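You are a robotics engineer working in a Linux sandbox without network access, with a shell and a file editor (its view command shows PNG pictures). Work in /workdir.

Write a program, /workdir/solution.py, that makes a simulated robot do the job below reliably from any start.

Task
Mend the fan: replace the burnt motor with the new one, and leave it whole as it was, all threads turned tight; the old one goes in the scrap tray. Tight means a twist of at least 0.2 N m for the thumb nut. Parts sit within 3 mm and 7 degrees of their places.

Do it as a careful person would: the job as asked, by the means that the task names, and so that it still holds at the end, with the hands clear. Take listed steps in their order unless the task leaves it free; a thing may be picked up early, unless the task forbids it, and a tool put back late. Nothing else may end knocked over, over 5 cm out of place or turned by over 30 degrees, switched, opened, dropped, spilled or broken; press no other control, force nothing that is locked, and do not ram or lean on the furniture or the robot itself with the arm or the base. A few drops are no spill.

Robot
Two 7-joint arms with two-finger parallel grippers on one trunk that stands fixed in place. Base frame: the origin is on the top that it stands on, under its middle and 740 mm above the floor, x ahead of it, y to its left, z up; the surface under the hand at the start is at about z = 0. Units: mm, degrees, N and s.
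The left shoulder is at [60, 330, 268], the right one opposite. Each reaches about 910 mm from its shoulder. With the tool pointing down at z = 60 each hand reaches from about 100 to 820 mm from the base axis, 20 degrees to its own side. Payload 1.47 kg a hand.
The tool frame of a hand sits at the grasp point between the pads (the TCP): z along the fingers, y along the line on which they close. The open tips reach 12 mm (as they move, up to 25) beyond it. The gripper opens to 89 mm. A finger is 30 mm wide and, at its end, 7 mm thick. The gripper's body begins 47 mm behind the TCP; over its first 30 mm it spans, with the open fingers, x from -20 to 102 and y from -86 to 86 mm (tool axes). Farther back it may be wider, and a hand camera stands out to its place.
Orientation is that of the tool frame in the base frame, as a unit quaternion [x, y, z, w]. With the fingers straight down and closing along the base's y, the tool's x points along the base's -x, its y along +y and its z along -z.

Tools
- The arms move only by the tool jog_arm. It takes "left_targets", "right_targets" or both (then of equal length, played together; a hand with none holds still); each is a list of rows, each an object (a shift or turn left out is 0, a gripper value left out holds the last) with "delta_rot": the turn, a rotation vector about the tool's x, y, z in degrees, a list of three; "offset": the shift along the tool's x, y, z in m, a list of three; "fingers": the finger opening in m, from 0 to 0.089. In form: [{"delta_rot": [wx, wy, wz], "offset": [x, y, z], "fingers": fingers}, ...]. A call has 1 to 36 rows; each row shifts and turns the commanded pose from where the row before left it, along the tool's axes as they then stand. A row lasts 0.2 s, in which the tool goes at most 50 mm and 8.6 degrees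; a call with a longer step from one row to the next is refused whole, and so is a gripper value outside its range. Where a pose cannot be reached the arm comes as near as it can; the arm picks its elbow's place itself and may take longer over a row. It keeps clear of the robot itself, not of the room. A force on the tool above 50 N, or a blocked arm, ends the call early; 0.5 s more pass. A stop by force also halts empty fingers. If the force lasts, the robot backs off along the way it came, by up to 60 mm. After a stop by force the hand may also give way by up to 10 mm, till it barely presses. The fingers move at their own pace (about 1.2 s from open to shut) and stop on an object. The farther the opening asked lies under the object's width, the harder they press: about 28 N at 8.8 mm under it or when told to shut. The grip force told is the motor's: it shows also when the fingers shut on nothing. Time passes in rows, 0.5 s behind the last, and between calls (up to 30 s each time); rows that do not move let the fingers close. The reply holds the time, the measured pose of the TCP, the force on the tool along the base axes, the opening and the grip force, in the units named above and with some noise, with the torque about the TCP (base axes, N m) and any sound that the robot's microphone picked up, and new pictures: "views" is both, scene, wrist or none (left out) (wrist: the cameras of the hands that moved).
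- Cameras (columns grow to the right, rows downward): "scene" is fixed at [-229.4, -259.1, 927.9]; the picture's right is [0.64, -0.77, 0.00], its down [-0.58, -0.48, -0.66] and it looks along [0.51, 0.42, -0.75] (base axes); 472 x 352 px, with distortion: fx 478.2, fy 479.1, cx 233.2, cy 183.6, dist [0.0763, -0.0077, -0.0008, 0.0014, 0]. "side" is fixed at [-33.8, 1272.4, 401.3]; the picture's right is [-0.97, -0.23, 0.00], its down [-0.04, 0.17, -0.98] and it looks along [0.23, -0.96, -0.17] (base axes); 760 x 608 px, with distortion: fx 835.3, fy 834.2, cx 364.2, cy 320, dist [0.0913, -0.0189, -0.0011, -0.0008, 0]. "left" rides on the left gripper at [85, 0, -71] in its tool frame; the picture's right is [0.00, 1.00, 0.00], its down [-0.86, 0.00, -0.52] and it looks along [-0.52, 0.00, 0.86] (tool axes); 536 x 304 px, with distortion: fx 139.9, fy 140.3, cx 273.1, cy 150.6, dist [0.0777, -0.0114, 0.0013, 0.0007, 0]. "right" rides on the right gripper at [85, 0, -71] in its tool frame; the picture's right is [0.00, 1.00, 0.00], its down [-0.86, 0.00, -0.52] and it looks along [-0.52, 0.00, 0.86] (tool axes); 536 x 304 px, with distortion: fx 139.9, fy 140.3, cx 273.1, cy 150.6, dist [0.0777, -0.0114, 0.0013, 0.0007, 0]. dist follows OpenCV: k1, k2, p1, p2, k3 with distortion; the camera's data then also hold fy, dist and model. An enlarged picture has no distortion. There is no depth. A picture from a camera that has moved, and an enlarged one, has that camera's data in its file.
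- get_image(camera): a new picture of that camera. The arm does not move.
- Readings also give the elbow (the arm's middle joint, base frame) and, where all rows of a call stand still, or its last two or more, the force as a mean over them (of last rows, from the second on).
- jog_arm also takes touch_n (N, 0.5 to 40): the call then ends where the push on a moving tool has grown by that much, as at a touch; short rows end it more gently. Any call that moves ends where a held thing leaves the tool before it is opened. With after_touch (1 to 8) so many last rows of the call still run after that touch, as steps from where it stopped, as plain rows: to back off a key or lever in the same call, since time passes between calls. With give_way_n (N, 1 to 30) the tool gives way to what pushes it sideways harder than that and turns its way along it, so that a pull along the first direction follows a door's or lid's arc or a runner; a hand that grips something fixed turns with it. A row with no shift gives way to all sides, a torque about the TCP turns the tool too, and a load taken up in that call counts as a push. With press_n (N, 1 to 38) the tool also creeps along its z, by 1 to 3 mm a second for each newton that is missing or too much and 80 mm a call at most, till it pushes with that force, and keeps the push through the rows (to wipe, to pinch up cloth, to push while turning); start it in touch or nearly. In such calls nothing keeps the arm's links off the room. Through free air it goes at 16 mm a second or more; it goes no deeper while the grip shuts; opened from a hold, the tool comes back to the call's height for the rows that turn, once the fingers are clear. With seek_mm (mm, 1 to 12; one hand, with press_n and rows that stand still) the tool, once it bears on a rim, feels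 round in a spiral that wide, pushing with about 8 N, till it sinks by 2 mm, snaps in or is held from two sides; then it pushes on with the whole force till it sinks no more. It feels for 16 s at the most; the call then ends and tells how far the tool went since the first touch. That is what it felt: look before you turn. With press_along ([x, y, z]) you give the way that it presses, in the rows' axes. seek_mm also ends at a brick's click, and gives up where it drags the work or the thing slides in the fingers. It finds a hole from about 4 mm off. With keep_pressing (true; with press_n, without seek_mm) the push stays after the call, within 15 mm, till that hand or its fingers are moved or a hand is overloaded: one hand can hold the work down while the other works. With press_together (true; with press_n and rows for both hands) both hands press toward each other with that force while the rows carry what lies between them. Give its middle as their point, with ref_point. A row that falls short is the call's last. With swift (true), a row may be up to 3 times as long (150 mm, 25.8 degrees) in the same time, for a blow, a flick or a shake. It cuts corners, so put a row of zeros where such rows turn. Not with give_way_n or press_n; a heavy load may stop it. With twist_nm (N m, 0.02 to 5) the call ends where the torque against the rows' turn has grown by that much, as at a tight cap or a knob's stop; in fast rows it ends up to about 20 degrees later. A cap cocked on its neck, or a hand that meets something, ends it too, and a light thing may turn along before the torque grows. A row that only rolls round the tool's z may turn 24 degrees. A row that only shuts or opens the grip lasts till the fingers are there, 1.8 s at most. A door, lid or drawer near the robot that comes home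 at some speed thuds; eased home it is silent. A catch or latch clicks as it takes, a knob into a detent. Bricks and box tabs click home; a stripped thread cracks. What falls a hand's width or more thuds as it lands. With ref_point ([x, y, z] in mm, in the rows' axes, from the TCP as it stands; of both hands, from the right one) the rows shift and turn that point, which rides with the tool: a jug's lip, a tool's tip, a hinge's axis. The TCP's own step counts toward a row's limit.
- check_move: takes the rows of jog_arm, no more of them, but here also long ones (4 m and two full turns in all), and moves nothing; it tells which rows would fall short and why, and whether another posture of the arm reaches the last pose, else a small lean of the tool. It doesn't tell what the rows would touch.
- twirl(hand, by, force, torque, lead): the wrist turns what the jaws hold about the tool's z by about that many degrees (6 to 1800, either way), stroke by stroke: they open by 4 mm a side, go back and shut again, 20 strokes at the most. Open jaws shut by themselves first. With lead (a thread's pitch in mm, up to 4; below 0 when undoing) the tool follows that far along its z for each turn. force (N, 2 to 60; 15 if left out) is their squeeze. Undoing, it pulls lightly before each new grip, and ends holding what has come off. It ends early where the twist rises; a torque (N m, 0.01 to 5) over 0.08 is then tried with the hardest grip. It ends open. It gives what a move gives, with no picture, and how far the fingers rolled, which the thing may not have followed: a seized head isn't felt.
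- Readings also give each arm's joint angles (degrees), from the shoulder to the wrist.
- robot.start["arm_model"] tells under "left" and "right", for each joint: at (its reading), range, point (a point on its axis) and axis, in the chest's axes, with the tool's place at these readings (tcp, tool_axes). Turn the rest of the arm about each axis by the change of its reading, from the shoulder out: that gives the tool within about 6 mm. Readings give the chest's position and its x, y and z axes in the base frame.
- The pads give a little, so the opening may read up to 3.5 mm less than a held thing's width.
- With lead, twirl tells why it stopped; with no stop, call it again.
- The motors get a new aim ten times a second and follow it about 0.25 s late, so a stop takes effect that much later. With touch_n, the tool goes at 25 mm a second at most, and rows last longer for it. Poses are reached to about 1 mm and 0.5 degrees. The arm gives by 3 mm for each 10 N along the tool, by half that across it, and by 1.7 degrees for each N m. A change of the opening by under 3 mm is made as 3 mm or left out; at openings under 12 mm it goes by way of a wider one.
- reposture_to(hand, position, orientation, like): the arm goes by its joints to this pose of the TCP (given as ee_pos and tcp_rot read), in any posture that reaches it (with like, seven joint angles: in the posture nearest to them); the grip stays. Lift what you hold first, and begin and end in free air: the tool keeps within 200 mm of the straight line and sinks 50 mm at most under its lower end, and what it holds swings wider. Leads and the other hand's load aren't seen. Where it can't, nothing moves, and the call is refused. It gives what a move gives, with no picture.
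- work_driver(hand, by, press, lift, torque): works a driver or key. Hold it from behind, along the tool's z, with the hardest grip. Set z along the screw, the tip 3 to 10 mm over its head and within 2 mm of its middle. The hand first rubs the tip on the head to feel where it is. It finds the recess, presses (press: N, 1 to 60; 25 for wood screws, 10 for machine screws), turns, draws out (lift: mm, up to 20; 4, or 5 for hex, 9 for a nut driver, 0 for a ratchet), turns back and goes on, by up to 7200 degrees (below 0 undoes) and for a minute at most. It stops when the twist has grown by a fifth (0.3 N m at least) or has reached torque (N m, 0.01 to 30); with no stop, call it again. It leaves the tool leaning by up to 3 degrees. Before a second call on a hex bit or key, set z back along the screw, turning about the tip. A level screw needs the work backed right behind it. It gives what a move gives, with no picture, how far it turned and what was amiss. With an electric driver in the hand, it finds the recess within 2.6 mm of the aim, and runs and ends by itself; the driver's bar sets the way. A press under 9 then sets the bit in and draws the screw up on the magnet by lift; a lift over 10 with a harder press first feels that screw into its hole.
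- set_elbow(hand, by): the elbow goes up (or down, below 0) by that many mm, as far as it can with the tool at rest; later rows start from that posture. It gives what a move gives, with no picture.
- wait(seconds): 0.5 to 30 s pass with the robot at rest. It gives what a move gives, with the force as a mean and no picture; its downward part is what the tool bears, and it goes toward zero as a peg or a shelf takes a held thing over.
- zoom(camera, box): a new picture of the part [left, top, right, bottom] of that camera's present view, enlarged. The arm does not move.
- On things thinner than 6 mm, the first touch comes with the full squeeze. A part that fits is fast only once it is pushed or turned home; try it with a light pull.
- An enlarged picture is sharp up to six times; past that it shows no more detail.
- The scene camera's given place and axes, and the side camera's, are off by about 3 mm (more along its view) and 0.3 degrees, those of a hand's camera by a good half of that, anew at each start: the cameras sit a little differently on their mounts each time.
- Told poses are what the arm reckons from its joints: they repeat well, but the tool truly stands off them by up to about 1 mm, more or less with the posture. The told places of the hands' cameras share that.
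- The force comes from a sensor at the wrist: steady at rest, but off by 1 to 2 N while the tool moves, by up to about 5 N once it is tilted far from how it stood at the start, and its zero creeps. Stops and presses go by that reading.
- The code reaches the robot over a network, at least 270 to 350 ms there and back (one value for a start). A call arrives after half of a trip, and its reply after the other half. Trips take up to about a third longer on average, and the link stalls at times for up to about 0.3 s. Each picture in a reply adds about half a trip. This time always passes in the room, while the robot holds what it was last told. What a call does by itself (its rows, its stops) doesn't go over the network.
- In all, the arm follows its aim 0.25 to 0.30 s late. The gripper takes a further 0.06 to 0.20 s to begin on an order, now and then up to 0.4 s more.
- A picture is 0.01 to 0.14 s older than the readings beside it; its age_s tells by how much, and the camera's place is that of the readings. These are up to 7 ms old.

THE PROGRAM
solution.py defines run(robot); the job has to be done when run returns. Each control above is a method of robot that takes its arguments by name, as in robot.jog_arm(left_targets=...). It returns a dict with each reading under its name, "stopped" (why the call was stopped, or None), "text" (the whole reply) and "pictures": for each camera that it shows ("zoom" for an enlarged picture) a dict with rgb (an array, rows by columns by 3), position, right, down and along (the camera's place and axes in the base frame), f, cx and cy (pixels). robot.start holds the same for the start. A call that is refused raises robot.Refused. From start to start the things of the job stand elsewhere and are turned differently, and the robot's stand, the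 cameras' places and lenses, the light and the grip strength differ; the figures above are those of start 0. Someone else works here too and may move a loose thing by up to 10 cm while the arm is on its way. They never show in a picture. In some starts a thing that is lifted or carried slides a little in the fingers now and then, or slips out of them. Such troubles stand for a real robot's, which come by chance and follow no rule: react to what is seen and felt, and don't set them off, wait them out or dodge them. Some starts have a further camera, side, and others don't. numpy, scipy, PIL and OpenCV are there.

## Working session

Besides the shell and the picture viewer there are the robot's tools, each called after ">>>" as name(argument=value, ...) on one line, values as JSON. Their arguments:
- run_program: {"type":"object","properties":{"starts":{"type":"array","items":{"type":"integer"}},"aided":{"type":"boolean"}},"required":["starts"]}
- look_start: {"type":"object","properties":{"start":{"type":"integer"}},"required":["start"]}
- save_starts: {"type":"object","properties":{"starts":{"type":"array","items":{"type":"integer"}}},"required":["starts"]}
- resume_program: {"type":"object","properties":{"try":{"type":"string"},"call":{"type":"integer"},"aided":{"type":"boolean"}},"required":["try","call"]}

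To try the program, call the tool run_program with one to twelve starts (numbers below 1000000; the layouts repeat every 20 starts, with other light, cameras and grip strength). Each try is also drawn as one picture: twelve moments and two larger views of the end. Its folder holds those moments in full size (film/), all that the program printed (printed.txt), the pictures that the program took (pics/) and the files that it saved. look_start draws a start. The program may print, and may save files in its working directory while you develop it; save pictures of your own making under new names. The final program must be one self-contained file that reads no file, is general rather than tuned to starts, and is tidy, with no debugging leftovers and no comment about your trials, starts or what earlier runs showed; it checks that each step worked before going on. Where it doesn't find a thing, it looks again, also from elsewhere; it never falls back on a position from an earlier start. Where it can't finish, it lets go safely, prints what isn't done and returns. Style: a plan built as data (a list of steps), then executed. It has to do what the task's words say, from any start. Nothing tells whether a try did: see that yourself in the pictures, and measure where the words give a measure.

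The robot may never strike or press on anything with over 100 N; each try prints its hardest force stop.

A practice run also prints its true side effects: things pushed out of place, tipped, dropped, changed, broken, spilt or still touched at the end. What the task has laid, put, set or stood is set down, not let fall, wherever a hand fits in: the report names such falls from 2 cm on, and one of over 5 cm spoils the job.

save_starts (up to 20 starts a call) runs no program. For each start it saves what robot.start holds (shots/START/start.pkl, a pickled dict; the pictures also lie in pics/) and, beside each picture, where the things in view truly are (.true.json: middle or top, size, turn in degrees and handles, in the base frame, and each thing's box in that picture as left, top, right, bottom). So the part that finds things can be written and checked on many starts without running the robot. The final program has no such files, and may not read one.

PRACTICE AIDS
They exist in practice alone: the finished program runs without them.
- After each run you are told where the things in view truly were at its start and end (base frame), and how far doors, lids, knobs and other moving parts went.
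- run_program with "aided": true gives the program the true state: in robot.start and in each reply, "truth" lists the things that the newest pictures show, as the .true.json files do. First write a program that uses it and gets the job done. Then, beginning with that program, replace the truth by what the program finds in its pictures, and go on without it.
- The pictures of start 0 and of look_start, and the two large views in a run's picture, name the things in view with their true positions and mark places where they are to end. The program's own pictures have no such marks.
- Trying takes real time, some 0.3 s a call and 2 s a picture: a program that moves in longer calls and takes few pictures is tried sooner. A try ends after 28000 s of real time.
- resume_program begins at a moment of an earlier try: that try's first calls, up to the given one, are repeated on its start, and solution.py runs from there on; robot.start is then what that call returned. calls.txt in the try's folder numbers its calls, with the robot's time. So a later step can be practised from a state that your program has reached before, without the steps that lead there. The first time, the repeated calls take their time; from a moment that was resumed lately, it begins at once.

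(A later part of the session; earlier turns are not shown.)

```bash
cd /workdir; cat src/d_arm.py src/e_room.py
```

```text
# ---------------------------------------------------------------------------------------- arms

class Trouble(Exception):
    """A step did not go as planned."""


class Refused(Trouble):
    """The robot would not make a move."""


class Slipped(Trouble):
    """The part has left the fingers."""


class Moved(Trouble):
    """A thing is no longer where it was seen."""


class Link:
    """The robot and its latest readings."""

    def __init__(self, robot):
        self.robot, self.readings = robot, dict(robot.start)

    def call(self, control, **arguments):
        try:
            reply = getattr(self.robot, control)(**arguments)
        except self.robot.Refused as refusal:
            raise Refused(str(refusal)) from refusal
        self.readings.update(reply)
        return reply


class Arm:
    GIVE = np.array([0.15, 0.15, 0.3])      # mm for each newton, along the tool's axes
    RADII = np.array([56] * 14 + [25])      # of the balls of the skeleton
    HAND = np.arange(15) > 10               # which of those make up the hand

    def __init__(self, link, side):
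        start = link.robot.start
        self.link, self.side, self.outward = link, side, 1 if side == "left" else -1
        model, chest = start["arm_model"][side], Pose(start["chest position"], np.array(start["chest axes"]).T)
        self.zero, self.limits = np.array(model["at"]), np.array(model["range"])
        self.pivots, self.axes = chest(model["point"]), unit(np.array(model["axis"]) @ chest.R.T)
        self.tool = chest * Pose(model["tcp"], np.array(model["tool_axes"]).T)
        self.shoulder = self.pivots[0]
        self.lens = View(start["pictures"][side], fingers=[(gripper(round(self.opening)), self.pose)])
        self.lens_tool = self.pose
        self.mount = np.zeros(6)
        self.aim = self.pose
        self.load = self.grip = None        # the thing held, and its pose in the tool frame
        self.flipped = False                # the wrist is to be turned over, to reach close to the shoulder
        self.station = None                 # the joints and the pose in which it waits, while it does
        self.way_back = []                  # while it holds the fan down: the poses by which it came

    def read(self, name):
        return np.array(self.link.readings[f"{self.side}_{name}"], float)

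    @property
    def pose(self):
        return Pose(self.read("ee_pos"), Rotation.from_quat(self.read("tcp_rot")).as_matrix())

    @property
    def joints(self):
        return self.read("joint angles")

    @property
    def force(self):
        return self.read("contact_force")

    @property
    def twist(self):
        """The torque in N m with which the hand turns a thing clockwise, seen from above."""
        return self.read("ft_torque")[2]

    @property
    def opening(self):
        return float(self.read("grip_width"))

    def holds(self, thing):
        width = thing.handling.width
        return 0.3 * width < self.opening < width + 4 and self.read("gripper_force") > 3

    def bodies(self, pose, opening=None):
        """The hand, with what it carries, as (shape, pose) for a pose of the tool."""
        hand = [(gripper(round(self.opening if opening is None else opening)), pose), (WRIST, pose)]
        return hand + ([(self.load.shape, pose * self.grip)] if self.load else [])

    # Kinematics: each of these works on many postures at once.

    def forward(self, joints):
        """The joints' places and axes, and the tool's place and turn."""
        R, t = np.tile(np.eye(3), (len(joints), 1, 1)), np.zeros((len(joints), 3))
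        places, axes = [], []
        for pivot, axis, angles in zip(self.pivots, self.axes, (joints - self.zero).T):
            places.append(R @ pivot + t)
            axes.append(R @ axis)
            turn = Rotation.from_rotvec(axes[-1] * angles[:, None], degrees=True).as_matrix()
            R, t = turn @ R, np.einsum("nij,nj->ni", turn, t - places[-1]) + places[-1]
        return np.stack(places, 1), np.stack(axes, 1), R @ self.tool.t + t, R @ self.tool.R

    def solve(self, joints, goal, free=np.ones(7)):
        """Bring the tool to goal by the least joint movement; also tells which postures get there."""
        for _ in range(20):
            places, axes, t, R = self.forward(joints)
            error = np.hstack([goal.t - t, 250 * Rotation.from_matrix(goal.R @ R.transpose(0, 2, 1)).as_rotvec()])
            reached = np.linalg.norm(error, axis=1) < 1.5
            if reached.all():
                break
            J = np.concatenate([np.cross(axes, t[:, None] - places), 250 * axes], 2) * free[:, None]
            step = (J @ np.linalg.solve(J.transpose(0, 2, 1) @ J + 100 * np.eye(6), error[..., None]))[..., 0]
            joints = joints + np.degrees(step / np.maximum(1, np.abs(step).max(1, keepdims=True) / 0.35))
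        return joints, reached

    def postures(self, goal, flipped):
        """Postures that reach goal, with the elbow swung to either side."""
        rolls = (0,) if goal.lean > 165 else (-70, 0, 70)
        seeds = [(-10, 150, roll - 180 * side, -45) for roll in rolls for side in (-1, 1)] if flipped else \
            [(-20, 130, roll, 60) for roll in rolls]
        joints = np.array([[0, lift, swing, bend, roll, pitch, 0.0]
                           for lift, bend, roll, pitch in seeds for swing in range(-75, 76, 15)])
        _, axes, t, _ = self.forward(joints)
        bearings = [np.arctan2(p[..., 1] - self.shoulder[1], p[..., 0] - self.shoulder[0]) for p in (goal.t, t)]
        joints[:, 0] = np.degrees(bearings[0] - bearings[1]) * axes[:, 0, 2]
        _, axes, _, R = self.forward(joints)
        roll = R.transpose(0, 2, 1) @ goal.R
        joints[:, 6] = (np.degrees(np.arctan2(roll[:, 1, 0] - roll[:, 0, 1], roll[:, 0, 0] + roll[:, 1, 1]))
                        * (axes[:, 6] * R[:, :, 2]).sum(1))
        joints, reached = self.solve(joints, goal, free=np.array([1, 1, 0, 1, 1, 1, 1]))
        joints = wrap(joints[reached] - self.limits.mean(1)) + self.limits.mean(1)
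        return joints[(joints[:, 5] < 0) == flipped]

    def tool_poses(self, joints):
        return [Pose(t, R) for t, R in zip(*self.forward(joints)[2:])]

    def skeleton(self, joints):
        """The middles of balls that cover the arm, from the shoulder out to the hand's camera."""
        places, axes, t, R = self.forward(joints)
        shoulder, elbow, wrist = places[:, 1], places[:, 3], places[:, 5]
        upper, back, out = places[:, 2] - shoulder, self.outward * axes[:, 4], self.outward * axes
        return np.stack([shoulder + share * upper - bulge * out[:, 1] for share, bulge in ((0, 0), (0, 78), (0.3, 60), (0.6, 10))]
                        + [elbow, elbow + 70 * out[:, 3], wrist + 255 * back + 35 * out[:, 3], wrist + 170 * back]
                        + [wrist + 85 * back + 25 * out[:, 5], wrist + 45 * out[:, 5], wrist]
                        + [t + R @ point for point in ([0, 0, -260], [0, 0, -170], [0, 0, -80], [92, 0, -80])], 1)

    # Moves

    def command(self, control, **arguments):
        """A call that moves this arm; checks afterwards that the load is still there."""
        self.station = None
        reply = self.link.call(control, **arguments)
        if reply["stopped"]:
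            self.aim = self.pose
        if self.load and not self.holds(self.load):
            thing, self.load = self.load, None
            thing.place, thing.pose = "lost", upright(*self.pose.t[:2], 0, thing.pose.yaw)
            raise Slipped(f"the {thing.name} slipped out of the fingers")
        return reply

    def jog(self, rows, **options):
        return self.command("jog_arm", **{f"{self.side}_targets": rows}, **options)

    def rows(self, goal, step, turn=8.0):
        """The rows that lead to goal.  They are rounded as the robot takes them, so each one
        makes up for what the ones before it left out."""
        count = int(max(np.linalg.norm(goal.t - self.aim.t) / step, np.linalg.norm(self.aim.turn_to(goal)) / turn)) + 1
        rows, at = [], self.aim
        for k in range(count):
            ahead = self.aim.towards(goal, (k + 1) / count)
            shift, roll = at.inverse(ahead.t).round(1), at.turn_to(ahead).round(1)
            rows.append({"offset": (shift / 1000).round(4).tolist(), "delta_rot": roll.tolist()})
            at = at * Pose(shift, spin(*roll))
        return rows, at

    def move(self, goal, step=40.0, turn=8.0, touch=None, twist=None):
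        """Go in a straight line.  With touch or twist, stop at that force or torque, and tell
        whether it was felt."""
        start, (rows, self.aim) = self.aim, self.rows(goal, step, turn)
        limit = {"touch_n": touch} if touch else {"twist_nm": twist} if twist else {}
        for first in range(0, len(rows), 36):
            stopped = self.jog(rows[first:first + 36], **limit)["stopped"]
            if stopped and (not limit or "blocked" in stopped or "its limit" in stopped):
                raise Trouble(f"the {self.side} arm was stopped: {stopped}")
            if stopped:
                whole, done = (np.r_[pose.t - start.t, start.turn_to(pose)] for pose in (goal, self.pose))
                self.aim = start.towards(goal, done @ whole / (whole @ whole))
                return True
        return False

    def settle(self, goal):
        """Go to a pose in free air and correct what is left."""
        self.move(goal)
        for _ in range(2):
            if np.linalg.norm(self.pose.t - goal.t) < 1.3 and np.linalg.norm(self.pose.turn_to(goal)) < 0.8:
                return
            self.aim = self.pose
            self.move(goal)
        if np.linalg.norm(self.pose.t - goal.t) > 3:
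            raise Trouble(f"the {self.side} hand did not get to its place")

    def can_move(self, goal):
        rows = self.rows(goal, 30)[0][:36]
        return "fall short" not in self.link.call("check_move", **{f"{self.side}_targets": rows})["text"]

    def swing(self, goal, joints):
        """Go to a pose by the joints."""
        self.aim, start = goal, self.aim
        try:
            stopped = self.command("reposture_to", hand=self.side, position=goal.t.tolist(), like=joints.tolist(),
                                   orientation=Rotation.from_matrix(goal.R).as_quat().tolist())["stopped"]
        except Refused:
            self.aim = start
            raise
        if stopped:
            raise Trouble(f"the {self.side} arm was stopped: {stopped}")

    def set_fingers(self, opening):
        if abs(opening - self.opening) > 2:
            self.jog([{"fingers": opening / 1000}, {}])

    def push(self, force, rounds=5, until=None):
        """Bear on what the hand touches till the force on the tool is this one (base axes).
        Ends early, and says so, when the sound named by until is heard."""
        for _ in range(rounds):
            missing = force - self.force
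            if np.linalg.norm(missing) < 1 + 0.05 * np.linalg.norm(force):
                break
            self.move(self.aim.shifted(-self.aim.R @ (0.9 * self.GIVE * (missing @ self.aim.R))), step=2.5)
            if until and until in self.link.readings["text"]:
                return True
        return False

    def seek(self):
        """Press the load down lightly and feel round for the place where it sinks in."""
        self.jog([{}, {}], press_n=8, seek_mm=4, press_along=(-self.pose.R[2]).tolist())
        self.aim = self.pose.shifted(-self.pose.R @ (self.GIVE * (self.force @ self.pose.R)))

    def look(self, points=None, margin=0.0):
        """A picture from this hand, enlarged to the points and margin mm round them."""
        if points is None:
            picture = self.link.call("get_image", camera=self.side)["pictures"][self.side]
        else:
            points = np.vstack([points + [x, y, 0] for x, y in product((-margin, margin), repeat=2)])
            pixels = self.lens.project((self.lens_tool * self.pose.inverse)(points))
            full = np.array(self.lens.rgb.shape[1::-1])
            low, high = np.clip(pixels.min(0), 0, full), np.clip(pixels.max(0), 0, full)
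            size = np.clip(high - low, full / 6, full)
            low = np.clip((low + high - size) / 2, 0, full - size)
            box = [int(edge) for edge in (*low, *(low + size))]
            picture = self.link.call("zoom", camera=self.side, box=box)["pictures"]["zoom"]
        return View(picture, self.mount, [(gripper(round(self.opening)), self.pose)])


# ------------------------------------------------------------------------------------ planning

HOVER = 205     # the TCP's height at which a hand and its load pass over the fan
HIGH = 380      # and over the leaflet
first = itemgetter(0)

# Ways for shut fingers to bear on the frame's plate from the side, below the guard: the place (x, y) on the
# plate, the hand's swing away from straight out, and its tilt.
HOLDS = [(36, 68, 0, -38), (40, 73, 15, -38), (38, 68, 0, 47), (40, 66, 15, 55), (36, 72, 30, 55)]


def above(pose):
    return pose.at_height(max(HOVER, pose.t[2]))


class Room:
    """What stands round the arms, and the choice of postures and ways that keep clear of it."""

    def __init__(self, arms, things):
        self.arms, self.things = arms, things
        self.low, self.high = np.array([-600.0, -500]), np.array([630.0, 500])    # no wall stands within these
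        self.failures = []          # (arm, tool pose) that have not worked in the present step

    def other(self, arm):
        return self.arms[arm is self.arms[0]]

    def note(self, thing, pose):
        """Keep a thing's pose; the parts in the fan go with its frame."""
        thing.pose = pose
        for part in self.things.values():
            if part.place == "fan" and self.things["frame"].pose:
                part.pose = self.seat(part)

    def seat(self, part):
        return self.things["frame"].pose * part.seat

    def bodies(self, *but):
        return [(thing.shape, thing.pose) for thing in self.things.values()
                if thing.pose and thing.place not in ("hand", "lost") and thing not in but]

    def station(self, arm):
        """The joints and the pose in which an arm waits while the other one works."""
        return arm.station or self.rest_station(arm)

    def rest_station(self, arm):
        """Out of the other arm's way: as far aside as the wall allows, with the shoulder's bulge to the rear."""
        end = self.high[1] if arm.outward > 0 else -self.low[1]
        aside = np.degrees(np.arcsin(np.clip((end - abs(arm.shoulder[1]) - 150) / 470, 0, 0.6)))
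        joints = np.array([100, 0, -100 - aside, 90, 0, 90, 50])
        return joints, arm.tool_poses(joints[None])[0]

    def obstacles(self, arm, *but):
        hand = self.station(self.other(arm))[1]
        return self.bodies(*but) + [(MAST, Pose()), (COLUMNS, Pose()), (gripper(0), hand), (WRIST, hand)]

    def elbow_room(self, arm, joints, beside):
        """How many mm each posture has to spare towards the walls, the mast, the arm's own shoulder
        and the other arm, whose joints are beside."""
        balls, radii, hand = arm.skeleton(joints), arm.RADII, arm.HAND
        walls = np.minimum(balls[..., :2] - self.low, self.high - balls[..., :2]).min(2) - radii
        mast = (MAST.distance(balls) - radii)[:, ~hand]
        own = (np.linalg.norm(balls[:, :, None] - balls[:, None, :4], axis=3).min(2) - radii - radii[0])[:, hand]
        apart = np.linalg.norm(balls[:, :, None] - self.other(arm).skeleton(beside[None])[0], axis=3)
        apart = (apart - radii - radii[:, None])[:, ~np.outer(hand, hand)]
        return np.hstack([walls - 10, mast - 10, own, apart - 18]).min(1)

    def strain(self, arm, joints):
        """How awkward each posture is; infinite where it must not be taken."""
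        slack = np.minimum(joints - arm.limits[:, 0], arm.limits[:, 1] - joints)
        slack = np.column_stack([slack, joints[:, 3] - 35, np.abs(joints[:, 5]) - 8])
        spare = self.elbow_room(arm, joints, self.station(self.other(arm))[0])
        cost = 5 * (ramp(-slack, -25, -5) ** 2).sum(1) + 3 * ramp(-spare, -40, 0) ** 2 + (joints[:, 2] / 50) ** 2
        return np.where((slack.min(1) < 5) | (spare < 0), np.inf, cost)

    def postures(self, arm, poses, flipped):
        """Postures for the last of some poses that a hand passes through, and the strain of that way."""
        joints = arm.postures(poses[0], flipped)
        costs = np.zeros(len(joints))
        for pose in poses if len(joints) else ():
            joints, reached = arm.solve(joints, pose)
            costs = np.where(reached, costs + 2 * self.strain(arm, joints) / len(poses), np.inf)
        return joints, costs

    def crowding(self, bodies, obstacles, least):
        gaps = np.array([gap(bodies, [obstacle]) for obstacle in obstacles])
        return np.inf if gaps.min() < least else 8 * ((1 - gaps / 25) ** 2).sum()

    def cost(self, arm, poses, opening, flipped, but=None):
        """How ill it suits an arm to work at the first of these poses, coming by way of the others."""
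        cost = sum(20.0 for failed, pose in self.failures if failed is arm
                   and np.linalg.norm(pose.t - poses[0].t) + np.linalg.norm(pose.turn_to(poses[0])) < 40)
        for pose in poses:
            least = 1.5 if pose.t[2] < poses[0].t[2] + 5 else 8
            cost += self.crowding([(gripper(round(opening)), pose), (WRIST, pose)], self.obstacles(arm, but), least)
        return cost + self.postures(arm, poses, flipped)[1].min(initial=np.inf) if cost < np.inf else cost

    def way(self, part, place, grip):
        """The poses that a hand takes with a part at some place; the last is the one above, where it arrives."""
        tool, sweep = place * grip.inverse, part.handling.sweep
        on_thread = sweep and np.linalg.norm(place.t - self.seat(part).t) < 1
        return [tool, *(tool * upright(yaw=roll) for roll in (sweep, -sweep) if on_thread), above(tool)]

    def best_place(self, part, places, arm, grip, flipped):
        """The (cost, place) at which an arm best holds a part; the places come in order of liking."""
        best = (np.inf, None)
        for rank, place in enumerate(places):
            if rank / 20 + 4 < best[0]:
                cost = rank / 20 + self.cost(arm, self.way(part, place, grip), part.handling.opening, flipped, part)
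                best = min(best, (cost + np.linalg.norm(place.t - arm.shoulder) / 300, place), key=first)
        return best

    def best_grip(self, part, onward=(), arms=None):
        """The (cost, arm, grip, flipped) with which a part is best taken and brought to one of the onward places."""
        best = (np.inf, None, None, False)
        for flipped, arm, grip in product((False, True), arms or self.arms, part.handling.grips()):
            cost = 10.0 * flipped + bool(arm.station) + (180 - grip.lean) / 5
            for places in ([part.pose], onward):
                if places and cost < best[0]:
                    cost += self.best_place(part, places, arm, grip, flipped)[0]
            best = min(best, (cost, arm, grip, flipped), key=first)
        return best

    def best_hold(self, part):
        """The arm that best holds the frame's plate down while the other pulls a part, the poses of its
        way there in the frame's axes, and whether its wrist is flipped."""
        frame, holds = self.things["frame"], []
        for (x, y, swing, tilt), mirror, side in product(HOLDS, (-1, 1), range(0, 360, 90)):
            out = upright(yaw=mirror * swing)([0, 1, 0])
            tool = hand_down([mirror * x, y, 6], mirror * swing - 90 * np.sign(tilt), tilt)
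            tool = tool * Pose([15 * np.sign(tilt), 0, -24])
            way = [upright(yaw=side) * tool.shifted(out * far).raised(up) for far, up in ((0, 0), (42, 36), (48, 170))]
            poses = [frame.pose * pose for pose in way]
            if poses[-1].t[0] > frame.pose.t[0] - 100:
                holds += [(self.cost(arm, poses, 0, flipped, frame) + 4 * (tilt > 0) + 20 * flipped, arm, way, flipped)
                          for arm, flipped in product(self.arms, (False, True))]
        best = (np.inf,)
        for cost, arm, way, flipped in sorted(holds, key=first):
            if cost + 3 < best[0]:
                joints, costs = self.postures(arm, [frame.pose * pose for pose in way + way[:1]], flipped)
                station, arm.station = arm.station, (joints[costs.argmin()], frame.pose * way[0])
                cost += self.best_grip(part, arms=[self.other(arm)])[0]
                arm.station, best = station, min(best, (cost, arm, way, flipped), key=first)
        if best[0] == np.inf:
            raise Trouble("no hand can hold the fan down")
        return best[1:]

    # Travel

    def is_clear(self, arm, start, end):
        """Whether the arm can go evenly by its joints from one posture to another."""
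        joints = np.linspace(start, end, int(np.abs((end - start) / [4, 4, 4, 4, 8, 8, 12]).max()) + 3)
        other = self.other(arm)
        poses, spare = arm.tool_poses(joints), self.elbow_room(arm, joints, other.joints)
        if (spare.min() < min(0, spare[0], spare[-1]) - 3
                or min(pose.t[2] for pose in poses) < min(poses[0].t[2], poses[-1].t[2]) - 40
                or arm.load and min(pose.lean for pose in poses) < 135):
            return False
        obstacles = self.bodies() + [(MAST, Pose()), (COLUMNS, Pose())] + other.bodies(other.pose)
        least = min(gap(arm.bodies(pose), obstacles, 20) for pose in (poses[0], poses[-1])) - 3
        return all(gap(arm.bodies(pose), obstacles) > least for pose in poses)

    def routes(self, arm, end):
        """Clear chains of postures from the present one to end: direct, lifted, or by some detour."""
        start = arm.joints
        ends = np.array([start, end])
        low = arm.tool_poses(ends)
        high = [pose.at_height(max(pose.t[2], HIGH - 60 * (joints[5] < 0))) for pose, joints in zip(low, ends)]
        up, down = (arm.solve(joints[None], pose)[0][0] for joints, pose in zip(ends, high))
        halfway = []
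        for (a, b), joints in ((low, ends.mean(0)[None]), (high, (up + down)[None] / 2)):
            halfway.append(arm.solve(joints, Pose((a.t + b.t) / 2, arm.tool_poses(joints)[0].R))[0][0])
        detours = np.random.default_rng(0).normal(size=(200, 7)) * [40, 25, 20, 20, 25, 10, 0]
        detours = (up + down) / 2 + detours * np.linspace(0.3, 1.5, 200)[:, None]
        up, down = [up] * self.is_clear(arm, start, up), [down] * self.is_clear(arm, down, end)
        for vias in ([], halfway[:1], up, down, up + down, *(up + [via] + down for via in (halfway[1], *detours))):
            chain = [start, *vias, end]
            legs = sorted(zip(chain, chain[1:]), key=lambda leg: -np.abs(leg[1] - leg[0]).max())
            if (all((arm.limits[:, 0] + 5 < via).all() and (via < arm.limits[:, 1] - 5).all() for via in vias)
                    and all(self.is_clear(arm, *leg) for leg in legs)):
                yield np.vstack([np.linspace(a, b, int(np.abs(b - a)[:6].max() / 75) + 2)[1:]
                                 for a, b in zip(chain, chain[1:])])

    def take_posture(self, arm, end, pose):
        """Bring an arm into a posture with this tool pose, and tell whether there was a way."""
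        for attempt in range(4):
            steps = next(islice(self.routes(arm, end), attempt * attempt, None), None)
            if steps is None:
                break
            steps = steps[np.r_[np.abs(np.diff(steps, axis=0)).max(1) > 2, True]]
            with suppress(Refused):
                for goal, joints in zip(arm.tool_poses(steps)[:-1] + [pose], steps):
                    arm.swing(goal, joints)
                return True
        return False

    def go(self, arm, *poses):
        """Bring a hand through free air to the last of these poses, in a posture that suits them all."""
        joints, costs = self.postures(arm, poses, arm.flipped)
        costs = costs + np.abs(joints - arm.joints)[:, :6].sum(1) / 200
        choices = np.argsort(costs)[:min(4, np.isfinite(costs).sum())]
        if not any(self.take_posture(arm, joints[choice], poses[-1]) for choice in choices):
            raise Trouble(f"the {arm.side} arm has no clear way")

    def travel(self, arm, *poses):
        """The same, after putting the other arm out of the way."""
        self.rest(self.other(arm))
        self.go(arm, *poses)

    def rest(self, arm):
        if not arm.station:
            arm.flipped, station = False, self.rest_station(arm)
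            if not self.take_posture(arm, *station):
                raise Trouble(f"the {arm.side} arm has no clear way to its rest")
            arm.station = station
```

```bash
cd /workdir; sed -n 1,330p src/f_job.py
```

```text
# ------------------------------------------------------------------------------------- finding

TABLE = (-100, -800), (700, 900)
# Where the left hand's camera overlooks the table, as (x, y, z, yaw); the right one's places lie opposite.
LOOKOUTS = [(425, 370, HIGH, 10), (420, 200, HIGH, 0), (300, 400, 300, 30), (400, 60, 320, 90), (330, 250, 300, 150)]


class Finder:
    """Finds things with the hand cameras and notes their poses in the room."""

    def __init__(self, room):
        self.room, self.frame = room, room.things["frame"]
        self.chart = None           # of the whole table, from the last survey

    def covers(self, arm, *but):
        """The bodies that may hide something from a hand's camera."""
        return self.room.bodies(self.room.things["leaflet"], *but) + arm.bodies(arm.pose)[2:]

    def confirm(self, arm, thing, guess, play=8.0):
        """Look closely at where a thing is thought to stand, and note its pose if it is there."""
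        shape = thing.shape
        view = arm.look(guess(shape.points), margin=play + 6)
        turn = min(np.degrees(play / shape.radius), 12) * (shape.period > 1)
        pose, score = fit(view, shape, guess, [play, play, 0, 0, 0, turn], self.covers(arm, thing))
        if score < 0.45 or (not arm.load and likeness(view, shape, pose) < 0.1):
            return False
        self.room.note(thing, pose)
        return True

    def search(self, arms, chart, thing):
        """Try the likeliest places for a thing on a chart, with the nearest camera first."""
        for score, guess in chart.search(thing.shape):
            taken = any(np.linalg.norm(pose.t - guess.t) < 0.4 * shape.radius + 5 and pose.t[2] < 3
                        for shape, pose in self.room.bodies(thing))
            if score < 0.1 or taken:
                continue
            if thing.pose:
                guess = upright(*guess.t, thing.pose.yaw + wrap(guess.yaw - thing.pose.yaw, thing.shape.period))
            if thing.shape is LEAFLET:
                self.room.note(thing, guess)
                return True
            if any(self.confirm(arm, thing, guess, 12)
                   for arm in sorted(arms, key=lambda arm: np.linalg.norm(arm.pose.t - guess.t))):
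                return True
        return False

    def survey(self, missing):
        """Look over the whole table, from more and more places, till these things are found."""
        arms, views = [arm for arm in self.room.arms if not arm.way_back], []
        for rank, (x, y, z, yaw) in enumerate(LOOKOUTS):
            for arm in arms:
                arm.flipped = False
                lookout = hand_down([x, arm.outward * y, z if self.room.things["leaflet"].pose else HIGH], arm.outward * yaw)
                with suppress(Trouble):
                    (self.room.travel if rank else self.room.go)(arm, lookout)
                if rank or arm is arms[-1]:
                    views += [each.look() for each in ([arm] if rank else arms)]
                    self.note_walls(Chart(views, *TABLE, 3))
                    self.chart = Chart(views[:], np.maximum(TABLE[0], self.room.low), self.room.high, 3)
                    missing = [thing for thing in missing if not self.search(arms, self.chart, thing)]
                    if not missing:
                        return
        raise Trouble(f"the {missing[0].name} is not to be found")

    def note_walls(self, chart):
        """There is no wall above the mat, as far as it reaches in one piece from before the robot."""
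        _, patches = cv2.connectedComponents(cv2.morphologyEx(np.uint8(chart.layer("mat", 0) > 0.8), cv2.MORPH_OPEN,
                                                              np.ones((5, 5))))
        mat = (patches > 0) & np.isin(patches, patches[np.linalg.norm(chart.grid, axis=2) < 400])
        xs, ys = chart.grid[mat.sum(1) > 30, 0, 0], chart.grid[0, mat.sum(0) > 30, 1]
        if len(xs) and len(ys):
            self.room.low[1] = min(self.room.low[1], ys.min())
            self.room.high = np.maximum(self.room.high, [xs.max(), ys.max()])

    def check(self, arm, thing):
        """Look at a thing once more.  If it is not where it was, find it and ask for a new start."""
        before = thing.pose
        if self.confirm(arm, thing, before):
            return
        near = before.t[:2] - 170, before.t[:2] + 170
        if not self.search([arm], Chart([arm.look(before(thing.shape.points), margin=120)], *near, 2), thing):
            arm.move(above(arm.aim))
            self.survey([thing])
        raise Moved(f"the {thing.name} has been moved")

    def watch(self, arm):
        """Check on those things on the table in whose place a camera now shows bare mat."""
        views = [each.look() for each in self.room.arms]
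        for thing in self.room.things.values():
            if thing.place == "table" and thing.shape is not LEAFLET:
                body = thing.pose(np.vstack([points for name, points in thing.shape.colours.items() if name != "mat"]))
                if max(view.sample(view.colour("mat"), view.project(body)[None]).mean() for view in views) > 0.8:
                    self.check(arm, thing)

    def bare_places(self, arm):
        """Poses in which an arm's load would stand free on the mat, the handiest first."""
        chart, shape = self.chart, arm.load.shape
        bare = np.uint8(chart.layer("mat", 0) > 0.5)
        for body, pose in self.room.bodies():
            cells = (pose(body.points)[:, :2] - chart.low) / chart.cell
            cv2.fillConvexPoly(bare, cv2.convexHull(np.int32(cells[:, ::-1]).copy()), 0)
        free = distance_transform_edt(bare) * chart.cell
        spots = chart.grid[::7, ::7][free[::7, ::7] > 45]
        reach = np.linalg.norm(spots - arm.shoulder[:2], axis=1)
        awkward = np.abs(reach - np.clip(reach, 290, 520)) + 2 * np.maximum(0, 150 - spots[:, 0])
        spots = spots[np.argsort(np.linalg.norm(spots - self.frame.pose.t[:2], axis=1) + 3 * awkward)]
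        places = (upright(*spot, 0, yaw) for spot in spots for yaw in range(0, 360, 45))
        return list(islice((place for place in places if chart.lookup(free, place(shape.points[::3])).min() > 33), 400))

    def check_grip(self, arm):
        """See whether the load has slid in the fingers, and if so, how it lies now."""
        part, held = arm.load, arm.pose * arm.grip
        if part.handling.soft:
            return
        view = arm.look(held(part.shape.points), margin=8)
        twist = 2 * (part.shape.period > 1)
        _, snug_score = fit(view, part.shape, held, [1, 0.7, 1, 0.5, 1, twist], axes=arm.pose.R)
        slid, slid_score = fit(view, part.shape, held, [6, 0.7, 8, 0.5, 12, twist], axes=arm.pose.R)
        if max(snug_score, slid_score) < 0.4:
            raise Trouble(f"the {part.name} lies askew in the fingers")
        change = np.linalg.norm(slid(part.shape.points) - held(part.shape.points), axis=1).mean()
        if slid_score > snug_score + 0.05 and change > 2:
            arm.grip = arm.pose.inverse * slid

    def sits(self, arm, part):
        """Whether the camera shows a part in its place in the fan."""
        self.check(arm, self.frame)
        seat, covers = self.room.seat(part), self.covers(arm, part)
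        view = arm.look(seat(part.shape.points), margin=10)
        twist = 3 * (part.shape.period > 1)
        _, seated = fit(view, part.shape, seat, [1, 1, 0.5, 0.5, 0.5, twist], covers)
        _, astray = fit(view, part.shape, seat.raised(5), [3, 3, 7, 6, 6, 2 * twist], covers)
        return seated > max(0.4, astray - 0.1)


# ------------------------------------------------------------------------------------- threads

class Strokes:
    """A hand that stands round a thumb nut and turns it by strokes; sense is 1 to do it up, -1 to undo it."""

    def __init__(self, arm, nut, sense):
        self.arm, self.nut, self.sense = arm, nut, sense
        self.middle, self.idle_twist = arm.aim, arm.twist

    @property
    def rolled(self):
        return self.sense * self.middle.turn_to(self.arm.aim)[2]

    def open_at(self, rolled):
        self.arm.set_fingers(self.nut.handling.opening)
        self.arm.move(self.arm.aim * upright(yaw=self.sense * (rolled - self.rolled)), turn=22)

    def regrip(self):
        self.open_at(-self.nut.handling.sweep)
        self.idle_twist = self.arm.twist
        self.arm.set_fingers(0)
        if not self.arm.holds(self.nut):
            raise Trouble(f"the fingers missed the {self.nut.name}")

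    def turn(self, angle, pace, twist=None):
        """Turn the nut by that angle at the most, at pace degrees a row; tells whether the twist was felt."""
        if not self.arm.holds(self.nut) or self.rolled > self.nut.handling.sweep - 2:
            self.regrip()
        before = self.rolled
        angle = min(angle, self.nut.handling.sweep - before)
        felt = self.arm.move(self.arm.aim * upright(yaw=self.sense * angle), turn=pace, twist=twist)
        self.nut.turns += self.sense * (self.rolled - before) / 360
        return felt

    def undo(self):
        """Turn the nut till it is past the end of its thread.  It is eased wherever it turns hard."""
        hard = True
        for _ in range(4 * THREAD + 10):
            if self.nut.turns < -0.3:
                return self.open_at(0)
            if hard:
                self.regrip()
                for _ in range(8): self.turn(5, 2); self.arm.jog([{}, {}])
                self.regrip()
            hard = self.turn(180, 8, twist=0.15)
        raise Trouble(f"the {self.nut.name} will not turn")

    def run_down(self):
        """Turn the nut till it bears, and tell whether that is at the far end of its thread."""
        while not self.turn(180, 8 if self.nut.turns < THREAD - 1 else 4, twist=0.1):
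            if self.nut.turns > THREAD + 2:
                self.nut.turns = THREAD
                return False
        return self.nut.turns > THREAD - 1

    def tighten(self):
        """Turn on in small steps till the twist is well over what counts as tight, or the fingers slip."""
        for _ in range(3):
            self.regrip()
            twists = []
            while len(twists) < 16 and max(twists, default=0) < 1.35 * TIGHT:
                self.turn(3, 1.5)
                self.arm.jog([{}, {}])
                twists.append(self.arm.twist - self.idle_twist)
            if max(twists) > 1.15 * TIGHT:
                return self.arm.set_fingers(self.nut.handling.opening)
        raise Trouble(f"the {self.nut.name} does not get tight")


# ----------------------------------------------------------------------------------------- job

class Job:
    """The steps of the plan.  Each goes on from the state it finds, so it can be begun again."""

    def __init__(self, robot):
        link = Link(robot)
        self.arms = [Arm(link, side) for side in ("left", "right")]
        self.things = list_things()
        self.frame = self.things["frame"]
        self.room = Room(self.arms, self.things)
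        self.finder = Finder(self.room)
        self.working = None         # the arm that is at work, and the tool pose it is making for

    @property
    def carrier(self):
        return next((arm for arm in self.arms if arm.load), None)

    # Getting to know the table and the fan

    def survey(self, *things):
        for arm in self.arms:
            arm.move(arm.aim.at_height(max(HIGH, arm.aim.t[2])))
        self.finder.survey(things)

    def calibrate(self, frame):
        """Learn how each camera sits on its hand, by looking at the fan from several sides."""
        for arm in self.arms:
            poses = [hand_down(frame.pose([0, 0, HOVER + 25]), yaw) for yaw in range(0, 360, 15)]
            costs = np.array([self.room.cost(arm, [pose], 89, False) for pose in poses])
            best = np.argmin(costs + np.roll(costs, -12))
            views = []
            for pose in (poses[best], poses[(best + 12) % 24]):
                self.room.travel(arm, pose)
                self.finder.check(arm, frame)
                views.append(arm.look(frame.pose(FRAME.points), margin=8))
            arm.mount, pose = calibrate(views, FRAME, frame.pose)
            self.room.note(frame, pose)

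    def note_yaw(self, part):
        """See how a part is turned in the fan."""
        _, arm, grip, arm.flipped = self.room.best_grip(part)
        self.room.travel(arm, above(part.pose * grip.inverse))
        self.finder.check(arm, self.frame)
        view, covers = arm.look(part.pose(part.shape.points), margin=8), self.finder.covers(arm, part)
        fits = [fit(view, part.shape, part.pose * upright(yaw=yaw), [1, 1, 0, 0, 0, 8], covers)
                for yaw in range(0, part.shape.period, 12)]
        pose, score = max(fits, key=lambda found: found[1])
        if score < 0.4:
            raise Trouble(f"the {part.name} is not seen in the fan")
        part.seat = upright(*part.seat.t, pose.yaw - self.frame.pose.yaw)
        self.room.note(self.frame, self.frame.pose)

    def note_layout(self, *parts):
        """The frame looks the same from its four sides; the parts in it tell which is which."""
        arm = min(self.arms, key=lambda arm: bool(arm.station))
        poses = [hand_down(self.frame.pose([0, 0, HOVER]), yaw) for yaw in range(0, 360, 30)]
        self.room.travel(arm, min(poses, key=lambda pose: self.room.cost(arm, [pose], 89, arm.flipped)))
        self.finder.check(arm, self.frame)
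        view, scores = arm.look(self.frame.pose(circle(70, 40)), margin=8), {}
        for turn in range(0, 360, 90):
            bodies = [(part.shape, self.frame.pose * upright(yaw=turn) * part.seat) for part in parts]
            scores[turn] = np.mean([fit(view, *body, [1, 1, 0, 0, 0, 1], [b for b in bodies if b is not body])[1]
                                    for body in bodies])
        turn = max(scores, key=scores.get)
        if scores[turn] < 0.5:
            raise Trouble("the parts in the fan are not seen")
        for thing in self.things.values():
            if thing.seat and thing not in parts and thing.shape in (GUARD, WHEEL):
                thing.seat = upright(yaw=-turn) * thing.seat
        self.room.note(self.frame, self.frame.pose * upright(yaw=turn))

    # Taking hold and letting go

    def reach(self, part, places=(), arms=None):
        """Bring an open hand round a part, in a grip that also suits the places it will go to."""
        _, arm, grip, flipped = self.room.best_grip(part, places, arms)
        if arm is None:
            raise Trouble(f"no hand can get at the {part.name}")
        tool, arm.flipped, arm.grip = part.pose * grip.inverse, flipped, grip
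        self.working = arm, tool
        self.room.travel(arm, *self.room.way(part, part.pose, grip))
        arm.set_fingers(part.handling.opening)
        self.finder.check(arm, self.frame if part.place == "fan" else part)
        if part.place != "fan":
            arm.settle((part.pose * grip.inverse).at_height(125))
            self.finder.check(arm, part)
        tool = part.pose * grip.inverse
        if not arm.can_move(tool):
            raise Trouble(f"the {arm.side} hand cannot go down to the {part.name}")
        arm.settle(tool.raised(min(part.shape.high[2] + 10, 75)))
        if arm.move(tool, step=4, touch=6):
            raise Trouble(f"the fingers met something on their way to the {part.name}")
        arm.settle(tool)
        return arm

    def grasp(self, arm, part):
        arm.grip = arm.grip.shifted((arm.pose.inverse(part.pose.t) - arm.grip.t) * [1, 0, 1])
        arm.set_fingers(0)
        if not arm.holds(part):
            raise Trouble(f"the fingers missed the {part.name}")
        arm.load, part.place = part, "hand"

    def release(self, arm, place):
        part, arm.load = arm.load, None
        part.place = place
        self.room.note(part, arm.pose * arm.grip)
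        arm.set_fingers(part.handling.opening)

    def rise(self, arm):
        """Go straight up to the height of travel, slowly at first."""
        if arm.pose.t[2] < HOVER - 3:
            if arm.move(arm.aim.raised(12), step=3, touch=12):
                raise Trouble(f"the {arm.side} hand is caught")
            arm.move(above(arm.aim), step=20)

    def fetch(self, part, places):
        """Get a part into a hand, in a grip that suits one of these places.  Where it stands
        awkwardly for that, it is first put down somewhere else."""
        self.recover(part)
        for _ in range(3):
            if part.place == "table":
                arm = self.reach(part, places if self.room.best_grip(part, places)[1] else ())
                self.grasp(arm, part)
```

```bash
cd /workdir; sed -n 330,620p src/f_job.py; cat dev/harness.py; cat lg.sh
```

```text
                self.grasp(arm, part)
                self.rise(arm)
            arm = self.carrier
            if self.room.best_place(part, places, arm, arm.grip, arm.flipped)[1]:
                return
            self.park(part)
        raise Trouble(f"no grip suits the {part.name}")

    def carry(self, places):
        """Bring the load above the best of these places."""
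        arm = self.carrier
        _, place = self.room.best_place(arm.load, places, arm, arm.grip, arm.flipped)
        if place is None:
            raise Trouble(f"the {arm.load.name} cannot be brought to its place")
        self.working = arm, place * arm.grip.inverse
        self.room.travel(arm, *self.room.way(arm.load, place, arm.grip))
        return arm, place

    def lower(self, arm, place, where):
        """Set the load down from above place, by touch."""
        part, tool = arm.load, place * arm.grip.inverse
        if not arm.can_move(tool):
            raise Trouble(f"the {arm.side} hand cannot go down there")
        arm.move(tool.raised(45), step=25)
        touched = arm.move(tool.raised(12), step=5, touch=4) or arm.move(tool.raised(-6), step=1.5, touch=2.5)
        if not touched or arm.pose.t[2] > tool.t[2] + 10:
            raise Trouble(f"the {part.name} did not come to stand")
        self.release(arm, where)
        part.pose = upright(*part.pose.t[:2], place.t[2], part.pose.yaw)
        self.rise(arm)

    def park(self, part):
        """Put a part that is in the hand down on the mat."""
        arm, place = self.carry(self.finder.bare_places(self.carrier))
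        self.finder.watch(arm)
        self.lower(arm, place, "table")
        self.finder.check(arm, part)

    def hold_down(self, part):
        """Hold the frame down with one hand, so that the other can pull a part off."""
        arm, way, flipped = self.room.best_hold(part)
        self.working, arm.flipped = (arm, self.frame.pose * way[0]), flipped
        self.room.travel(arm, *(self.frame.pose * pose for pose in way))
        arm.set_fingers(0)
        self.finder.check(arm, self.frame)
        tool, *way = (self.frame.pose * pose for pose in way)
        arm.move(way[0], step=25)
        arm.way_back = [tool.raised(10), *way]
        if (arm.move(tool.raised(8), step=5, touch=5) or not arm.move(tool.raised(-5), step=1.5, touch=3)
                or abs(arm.pose.t[2] - tool.t[2]) > 5):
            raise Trouble("the fingers did not come to bear on the frame")
        arm.push(np.array([0, 0, 35.0]))
        arm.station = arm.joints, arm.pose
        return arm

    def end_hold(self, arm):
        way, arm.way_back = arm.way_back, []
        for pose, step in zip(way, (4, 15, 30)):
            arm.move(pose, step=step)

    def recover(self, part):
        """Find a part that has left the fingers."""
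        if part.place == "lost":
            arm = self.working[0]
            if self.finder.sits(arm, part):
                part.place = "fan"
            else:
                part.place = "table"
                self.finder.check(arm, part)
            self.room.note(part, part.pose)

    # Taking the fan apart

    def pull(self, part, places=()):
        """Draw a part straight up out of the fan."""
        holder = self.hold_down(part) if part.tight else None
        arm = self.reach(part, places, [self.room.other(holder)] if holder else None)
        self.grasp(arm, part)
        if holder:
            arm.move(arm.aim.raised(22), step=1.5)
        elif arm.move(arm.aim.raised(part.handling.lead), step=2.5, touch=9):
            arm.push(np.zeros(3))
            self.release(arm, "fan")
            part.tight = True
            raise Trouble(f"the {part.name} sits tight")
        self.rise(arm)
        if holder:
            self.end_hold(holder)

    def take_off(self, part):
        self.recover(part)
        if part.place == "fan":
            self.pull(part)
        if part.place == "hand":
            self.park(part)

    def lift_off(self, arm, nut):
        """Undo the nut that a hand stands round, and lift it off its stud."""
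        Strokes(arm, nut, -1).undo()
        arm.move(arm.aim.raised(THREAD))
        nut.pose = nut.pose.raised(THREAD)
        self.grasp(arm, nut)
        if arm.move(arm.aim.raised(nut.handling.lead), step=1, touch=4):
            self.release(arm, "fan")
            nut.turns = 1
            raise Trouble(f"the {nut.name} is still on its thread")
        self.rise(arm)

    def unscrew(self, nut):
        self.recover(nut)
        if nut.place == "fan":
            self.lift_off(self.reach(nut), nut)
        if nut.place == "hand":
            self.park(nut)

    def scrap(self, motor):
        tray = self.things["tray"]
        spots = sorted(product((-22, 0, 22), repeat=2), key=np.linalg.norm)
        places = [upright(x, y, 4, yaw) for x, y in spots for yaw in range(0, 360, 45)]
        places = [tray.pose * place for place in places if gap([(motor.shape, place.raised(10))], [(TRAY, Pose())]) > 8]
        self.recover(motor)
        if motor.place == "fan":
            self.pull(motor, places if self.room.best_grip(motor, places)[1] else ())
        self.fetch(motor, places)
        arm, place = self.carry(places)
        inside = tray.pose.inverse * place
        self.finder.check(arm, tray)
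        self.lower(arm, tray.pose * inside, "tray")

    # Building it up again

    def ease_in(self, arm, bottom):
        """Lower the load till the TCP is down at bottom.  Where it is held up, it is first pressed a little
        and left to slide in, and then moved round.  Tells whether it has got there."""
        idle, heights = arm.force, [np.inf]
        for _ in range(8):
            if not arm.move(arm.aim.at_height(bottom - 5), step=2, touch=4):
                break
            arm.push(idle + [0, 0, 8], rounds=3)
            heights.append(arm.pose.t[2])
            if heights[-1] < bottom + 2:
                arm.push(idle, rounds=2)
                return True
            if heights[-1] > heights[-2] - 0.5:
                arm.seek()
                if arm.pose.t[2] > heights[-1] - 1:
                    break
            arm.push(idle, rounds=1)
        return False

    def offer(self, part, rest_at=0.0):
        """Bring a part down into the fan till it rests there, rest_at mm above its seat."""
        seats = [self.room.seat(part) * upright(yaw=yaw) for yaw in (part.handling.yaws if part.handling.sweep else [0])]
        if part.place == "hand" and self.room.failures:
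            self.park(part)
        self.fetch(part, seats)
        arm, seat = self.carry(seats)
        seat = self.frame.pose.inverse * seat
        for _ in range(2):
            self.finder.check(arm, self.frame)
            self.finder.check_grip(arm)
            tool = self.frame.pose * seat * arm.grip.inverse
            if not arm.can_move(tool):
                raise Trouble(f"the {arm.side} hand cannot go down into the fan")
            arm.settle(tool.raised(part.handling.lead + 12))
            if self.ease_in(arm, tool.t[2] + rest_at):
                return arm, tool
            self.rise(arm)
        raise Trouble(f"the {part.name} does not go into its place")

    def leave(self, arm, part):
        self.release(arm, "fan")
        self.rise(arm)
        if not self.finder.sits(arm, part):
            print(f"the {part.name} does not sit in its place")

    def put_in(self, part):
        if part.place != "fan":
            arm, _ = self.offer(part)
            self.leave(arm, part)

    def snap_on(self, part):
        if part.place != "fan":
            arm, _ = self.offer(part, rest_at=5.5)
            for force in (12, 24, 34, 42):
                if arm.push(np.array([0, 0, force]), rounds=2, until="heard"):
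                    break
            arm.push(np.zeros(3))
            if not arm.move(arm.aim.raised(6), step=0.5, touch=3):
                raise Trouble(f"the {part.name} has not caught")
            arm.push(np.zeros(3))
            self.leave(arm, part)

    def screw_on(self, nut):
        if nut.place == "fan":
            arm = self.reach(nut)
        else:
            arm, tool = self.offer(nut, rest_at=THREAD)
            self.release(arm, "fan")
            arm.move(arm.aim.at_height(tool.t[2]), step=2)
            nut.turns = 0
        strokes = Strokes(arm, nut, 1)
        if not strokes.run_down():
            strokes.open_at(0)
            self.lift_off(arm, nut)
            raise Trouble(f"the {nut.name} has not taken its thread")
        strokes.tighten()
        self.rise(arm)
        if not self.finder.sits(arm, nut):
            print(f"the {nut.name} does not sit in its place")

    def clear_hands(self):
        for arm in self.arms:
            self.room.rest(arm)

    # Going through the plan

    def back_off(self):
        """Get both hands up into free air."""
        for arm in sorted(self.arms, key=lambda arm: bool(arm.way_back)):
            if arm.way_back:
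                self.end_hold(arm)
            elif arm.pose.t[2] < HOVER - 3:
                if not arm.load and arm.read("gripper_force") > 3:
                    arm.set_fingers(min(89, arm.opening + 14))
                self.rise(arm)

    def carry_out(self, step, names):
        """Do one step, beginning it again where it goes wrong."""
        self.room.failures = []
        for tries_left in range(6, -1, -1):
            try:
                self.back_off()
                return step(self, *(self.things[name] for name in names))
            except Trouble as trouble:
                if not tries_left:
                    raise
                print(f"Beginning a step again: {trouble}")
                if self.working and not isinstance(trouble, (Moved, Slipped)):
                    self.room.failures.append(self.working)

    def give_up(self):
        """Put down what is held and draw back, as far as that can be done."""
        for action in (self.back_off, lambda: self.carrier and self.park(self.carrier.load), self.clear_hands):
            try:
                action()
            except Trouble as trouble:
                print(f"While drawing back: {trouble}")


PLAN = [
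    (Job.survey, "leaflet", "tray", "frame", "new motor"),
    (Job.calibrate, "frame"),
    (Job.take_off, "guard"),
    (Job.note_yaw, "wheel"),
    (Job.take_off, "wheel"),
    (Job.note_layout, "burnt motor", "bridge", "first nut", "second nut"),
    (Job.unscrew, "first nut"),
    (Job.unscrew, "second nut"),
    (Job.take_off, "bridge"),
    (Job.take_off, "grommet"),
    (Job.scrap, "burnt motor"),
    (Job.put_in, "new motor"),
    (Job.put_in, "grommet"),
    (Job.put_in, "bridge"),
    (Job.screw_on, "first nut"),
    (Job.screw_on, "second nut"),
    (Job.put_in, "wheel"),
    (Job.snap_on, "guard"),
    (Job.clear_hands,),
]


def run(robot):
    job = Job(robot)
    for done, (step, *names) in enumerate(PLAN):
        try:
            job.carry_out(step, names)
        except Trouble as trouble:
            print(f"Giving up: {trouble}")
            job.give_up()
            print("Not done:", "; ".join(f"{step.__name__} {', '.join(names)}".replace("_", " ").strip()
                                         for step, *names in PLAN[done:]))
            return
    print("The fan is mended.")


# ===== development harness (not part of the final program) =====
import pickle as _pk, time as _tm, sys as _sys, os as _os
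np.set_printoptions(precision=1, suppress=True, linewidth=220)
cv2.setNumThreads(1)
_log = open("log.txt", "w", buffering=1); _S = dict(n=0, truth={}, job=None, t0=_tm.time(), fits=[], pic=0)
def _say(*a): print(*a, file=_log)
def _p(p): return f"{p.t} y{p.yaw:.1f}" + (f" l{p.lean:.1f}" if p.lean > .3 else "")
_TN = {"frame": "fan frame", "tray": "scrap tray", "bridge": "motor bridge", "first nut": "thumb nut", "second nut": "thumb nut", "wheel": "fan wheel", "guard": "fan guard"}
def _vs(thing, pose):
    ts = _S["truth"].get(_TN.get(thing.name, thing.name))
    if not ts: return ""
    out = []
    for t in ts:
        off = {"new motor": (-14, 0, 0), "burnt motor": (-14, 0, 0), "fan wheel": (-0.6, 1.2, 0)}.get(t["name"], (0, 0, 0))
        tp = upright(*t["centre"][:2], t["foot_top_z"][0], t["yaw"] + 90) * Pose(off)
        out.append((np.linalg.norm(pose.t - tp.t), f" ERR {pose.t - tp.t} {wrap(pose.yaw - tp.yaw, max(thing.shape.period, 1)):.1f} tilt {t['tilt']}"))
    return min(out)[1]
_call = Link.call
def _logged(self, control, **kw):
    try: r = _call(self, control, **kw)
    except Trouble as e:
        _say(f"  [{_S['n']}] REFUSED {control} {e} {[(k, np.round(v, 2).tolist()) for k, v in kw.items() if k in ('position', 'orientation', 'like')]} {kw.get('hand')} at {[self.readings[s + '_joint angles'] for s in ('left', 'right')]}"); raise
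    _S["n"] += 1
    if r.get("pictures") and r.get("truth") is not None:
        _S["truth"] = {}
        for t in r["truth"]: _S["truth"].setdefault(t["name"], []).append(t)
    if control in ("zoom", "get_image"):
        _S["pic"] = _S["n"]; return r
    if control == "check_move":
        if "every row" not in r["text"]: _say(f"  [{_S['n']}] check_move {r['text']}")
        return r
    side = kw.get("hand") or ("left" if "left_targets" in kw else "right")
    g = lambda k: np.array(self.readings[f"{side}_{k}"], float)
    R = Rotation.from_quat(g("tcp_rot")).as_matrix()
    rows = kw.get(side + "_targets", [])
    opts = {k: v for k, v in kw.items() if k not in (side + "_targets", "hand", "position", "orientation", "like")}
    if "like" in kw and np.abs(np.array(kw["like"]) - g("joint angles")).max() > 3: opts["LIKE"] = np.array(kw["like"]).round().astype(int).tolist()
    fing = [row["fingers"] for row in rows if "fingers" in row]
    extra = [l for l in r["text"].split("\n") if not l.startswith(("left_", "right_", "chest", "time_s", "head pan", "stopped in row", "stops so far")) and "joints allow" not in l]
    _say(f"  [{_S['n']}] t={self.readings['time_s']:.0f} {side[0]} {control[:4]}{len(rows) or ''} {opts or ''}{fing or ''} p={g('ee_pos')} y{np.degrees(np.arctan2(R[1,0],R[0,0])):.0f} l{180-Pose(R=R).lean:.1f} F={g('contact_force')} T={g('ft_torque')[2]:.2f} w={g('grip_width')} g={g('gripper_force')} j={g('joint angles').round().astype(int)} {(r['stopped'] or '').replace('the force on the tool changed by as much as was asked', 'TOUCH').split('; the commanded')[0][:140]} {' | '.join(extra)[:160]}")
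    return r
Link.call = _logged
_fit = fit
def fit(view, shape, guess, play, others=(), axes=np.eye(3)):
    pose, score = _fit(view, shape, guess, play, others, axes)
    job = _S["job"]; cands = [t for t in job.things.values() if t.shape is shape]
    thing = min(cands, key=lambda t: np.linalg.norm(t.pose.t - guess.t) if t.pose and t.place != "hand" else 0 if t.place == "hand" and guess.t[2] > 100 else 999)
    who = _sys._getframe(1).f_code.co_name
    _say(f"    fit {who} #{_S['pic']} {thing.name} s={score:.2f} like={likeness(view, shape, pose):.2f} {_p(pose)} d={(pose.t - guess.t) @ axes} {guess.turn_to(pose)}{_vs(thing, pose)}")
    names = {id(v): k for k, v in globals().items() if isinstance(v, Shape)}
    _S["fits"].append(dict(n=_S["pic"], who=who, shape=names[id(shape)], guess=(guess.t, guess.R), pose=(pose.t, pose.R), play=list(play), axes=axes, score=score,
        others=[(names.get(id(s)), p.t, p.R) for s, p in others], camera=(view.camera.t, view.camera.R), fingers=[(s.boxes[1, 1].max(), p.t, p.R) for s, p in view.fingers], truth=_S["truth"]))
    return pose, score
_calibrate = calibrate
def calibrate(*a):
    m, p = _calibrate(*a); _say("    mount", m.round(2).tolist(), _p(p), _vs(_S["job"].frame, p)); return m, p
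_search = Chart.search
def _searched(self, shape, *a, **k):
    r = _search(self, shape, *a, **k); _say("    search", [k for k, v in globals().items() if v is shape], [(round(s, 2), p.t[:2].round().tolist(), round(p.yaw)) for s, p in r]); return r
Chart.search = _searched
_carry_out = Job.carry_out
def _carried(self, step, names):
    _S["job"] = self
    _say(f"== {step.__name__} {names} call {_S['n']} real {_tm.time() - _S['t0']:.0f} cpu {_tm.process_time():.0f}")
    try: return _carry_out(self, step, names)
    finally:
        _pk.dump(_S["fits"], open("fits.pkl", "wb"))
        _pk.dump(dict(things={k: (t.pose and (t.pose.t, t.pose.R), t.seat and (t.seat.t, t.seat.R), t.place, t.tight) for k, t in self.things.items()},
                      mounts=[a.mount for a in self.arms], low=self.room.low, high=self.room.high), open(f"state_{_S['n']:04d}.pkl", "wb"))
Job.carry_out = _carried
_print = print
def print(*a, **k):
    _print(*a, **k)
    if "file" not in k: _print("!!", *a, file=_log)
if globals().get("STEPS"): PLAN = PLAN[:STEPS]
#!/bin/bash
# usage: lg.sh RUN FROMCALL TOCALL [width]
awk -v a=$2 -v b=$3 '{ if (match($0,/^  \[[0-9]+\]/)) n=substr($0,4,RLENGTH-4)+0; if (n>=a && n<=b) print }' /workdir/runs/$1/log.txt | sed -e 's/  */ /g' -e 's/\[ /[/g' -e 's/ \]/]/g' -e "s/{'touch_n': /{T/" -e 's/ tilt 0$//' -e 's/stopped in row \([0-9]*\) ([a-z]* hand):/@\1/' | cut -c1-${4:-200}
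```

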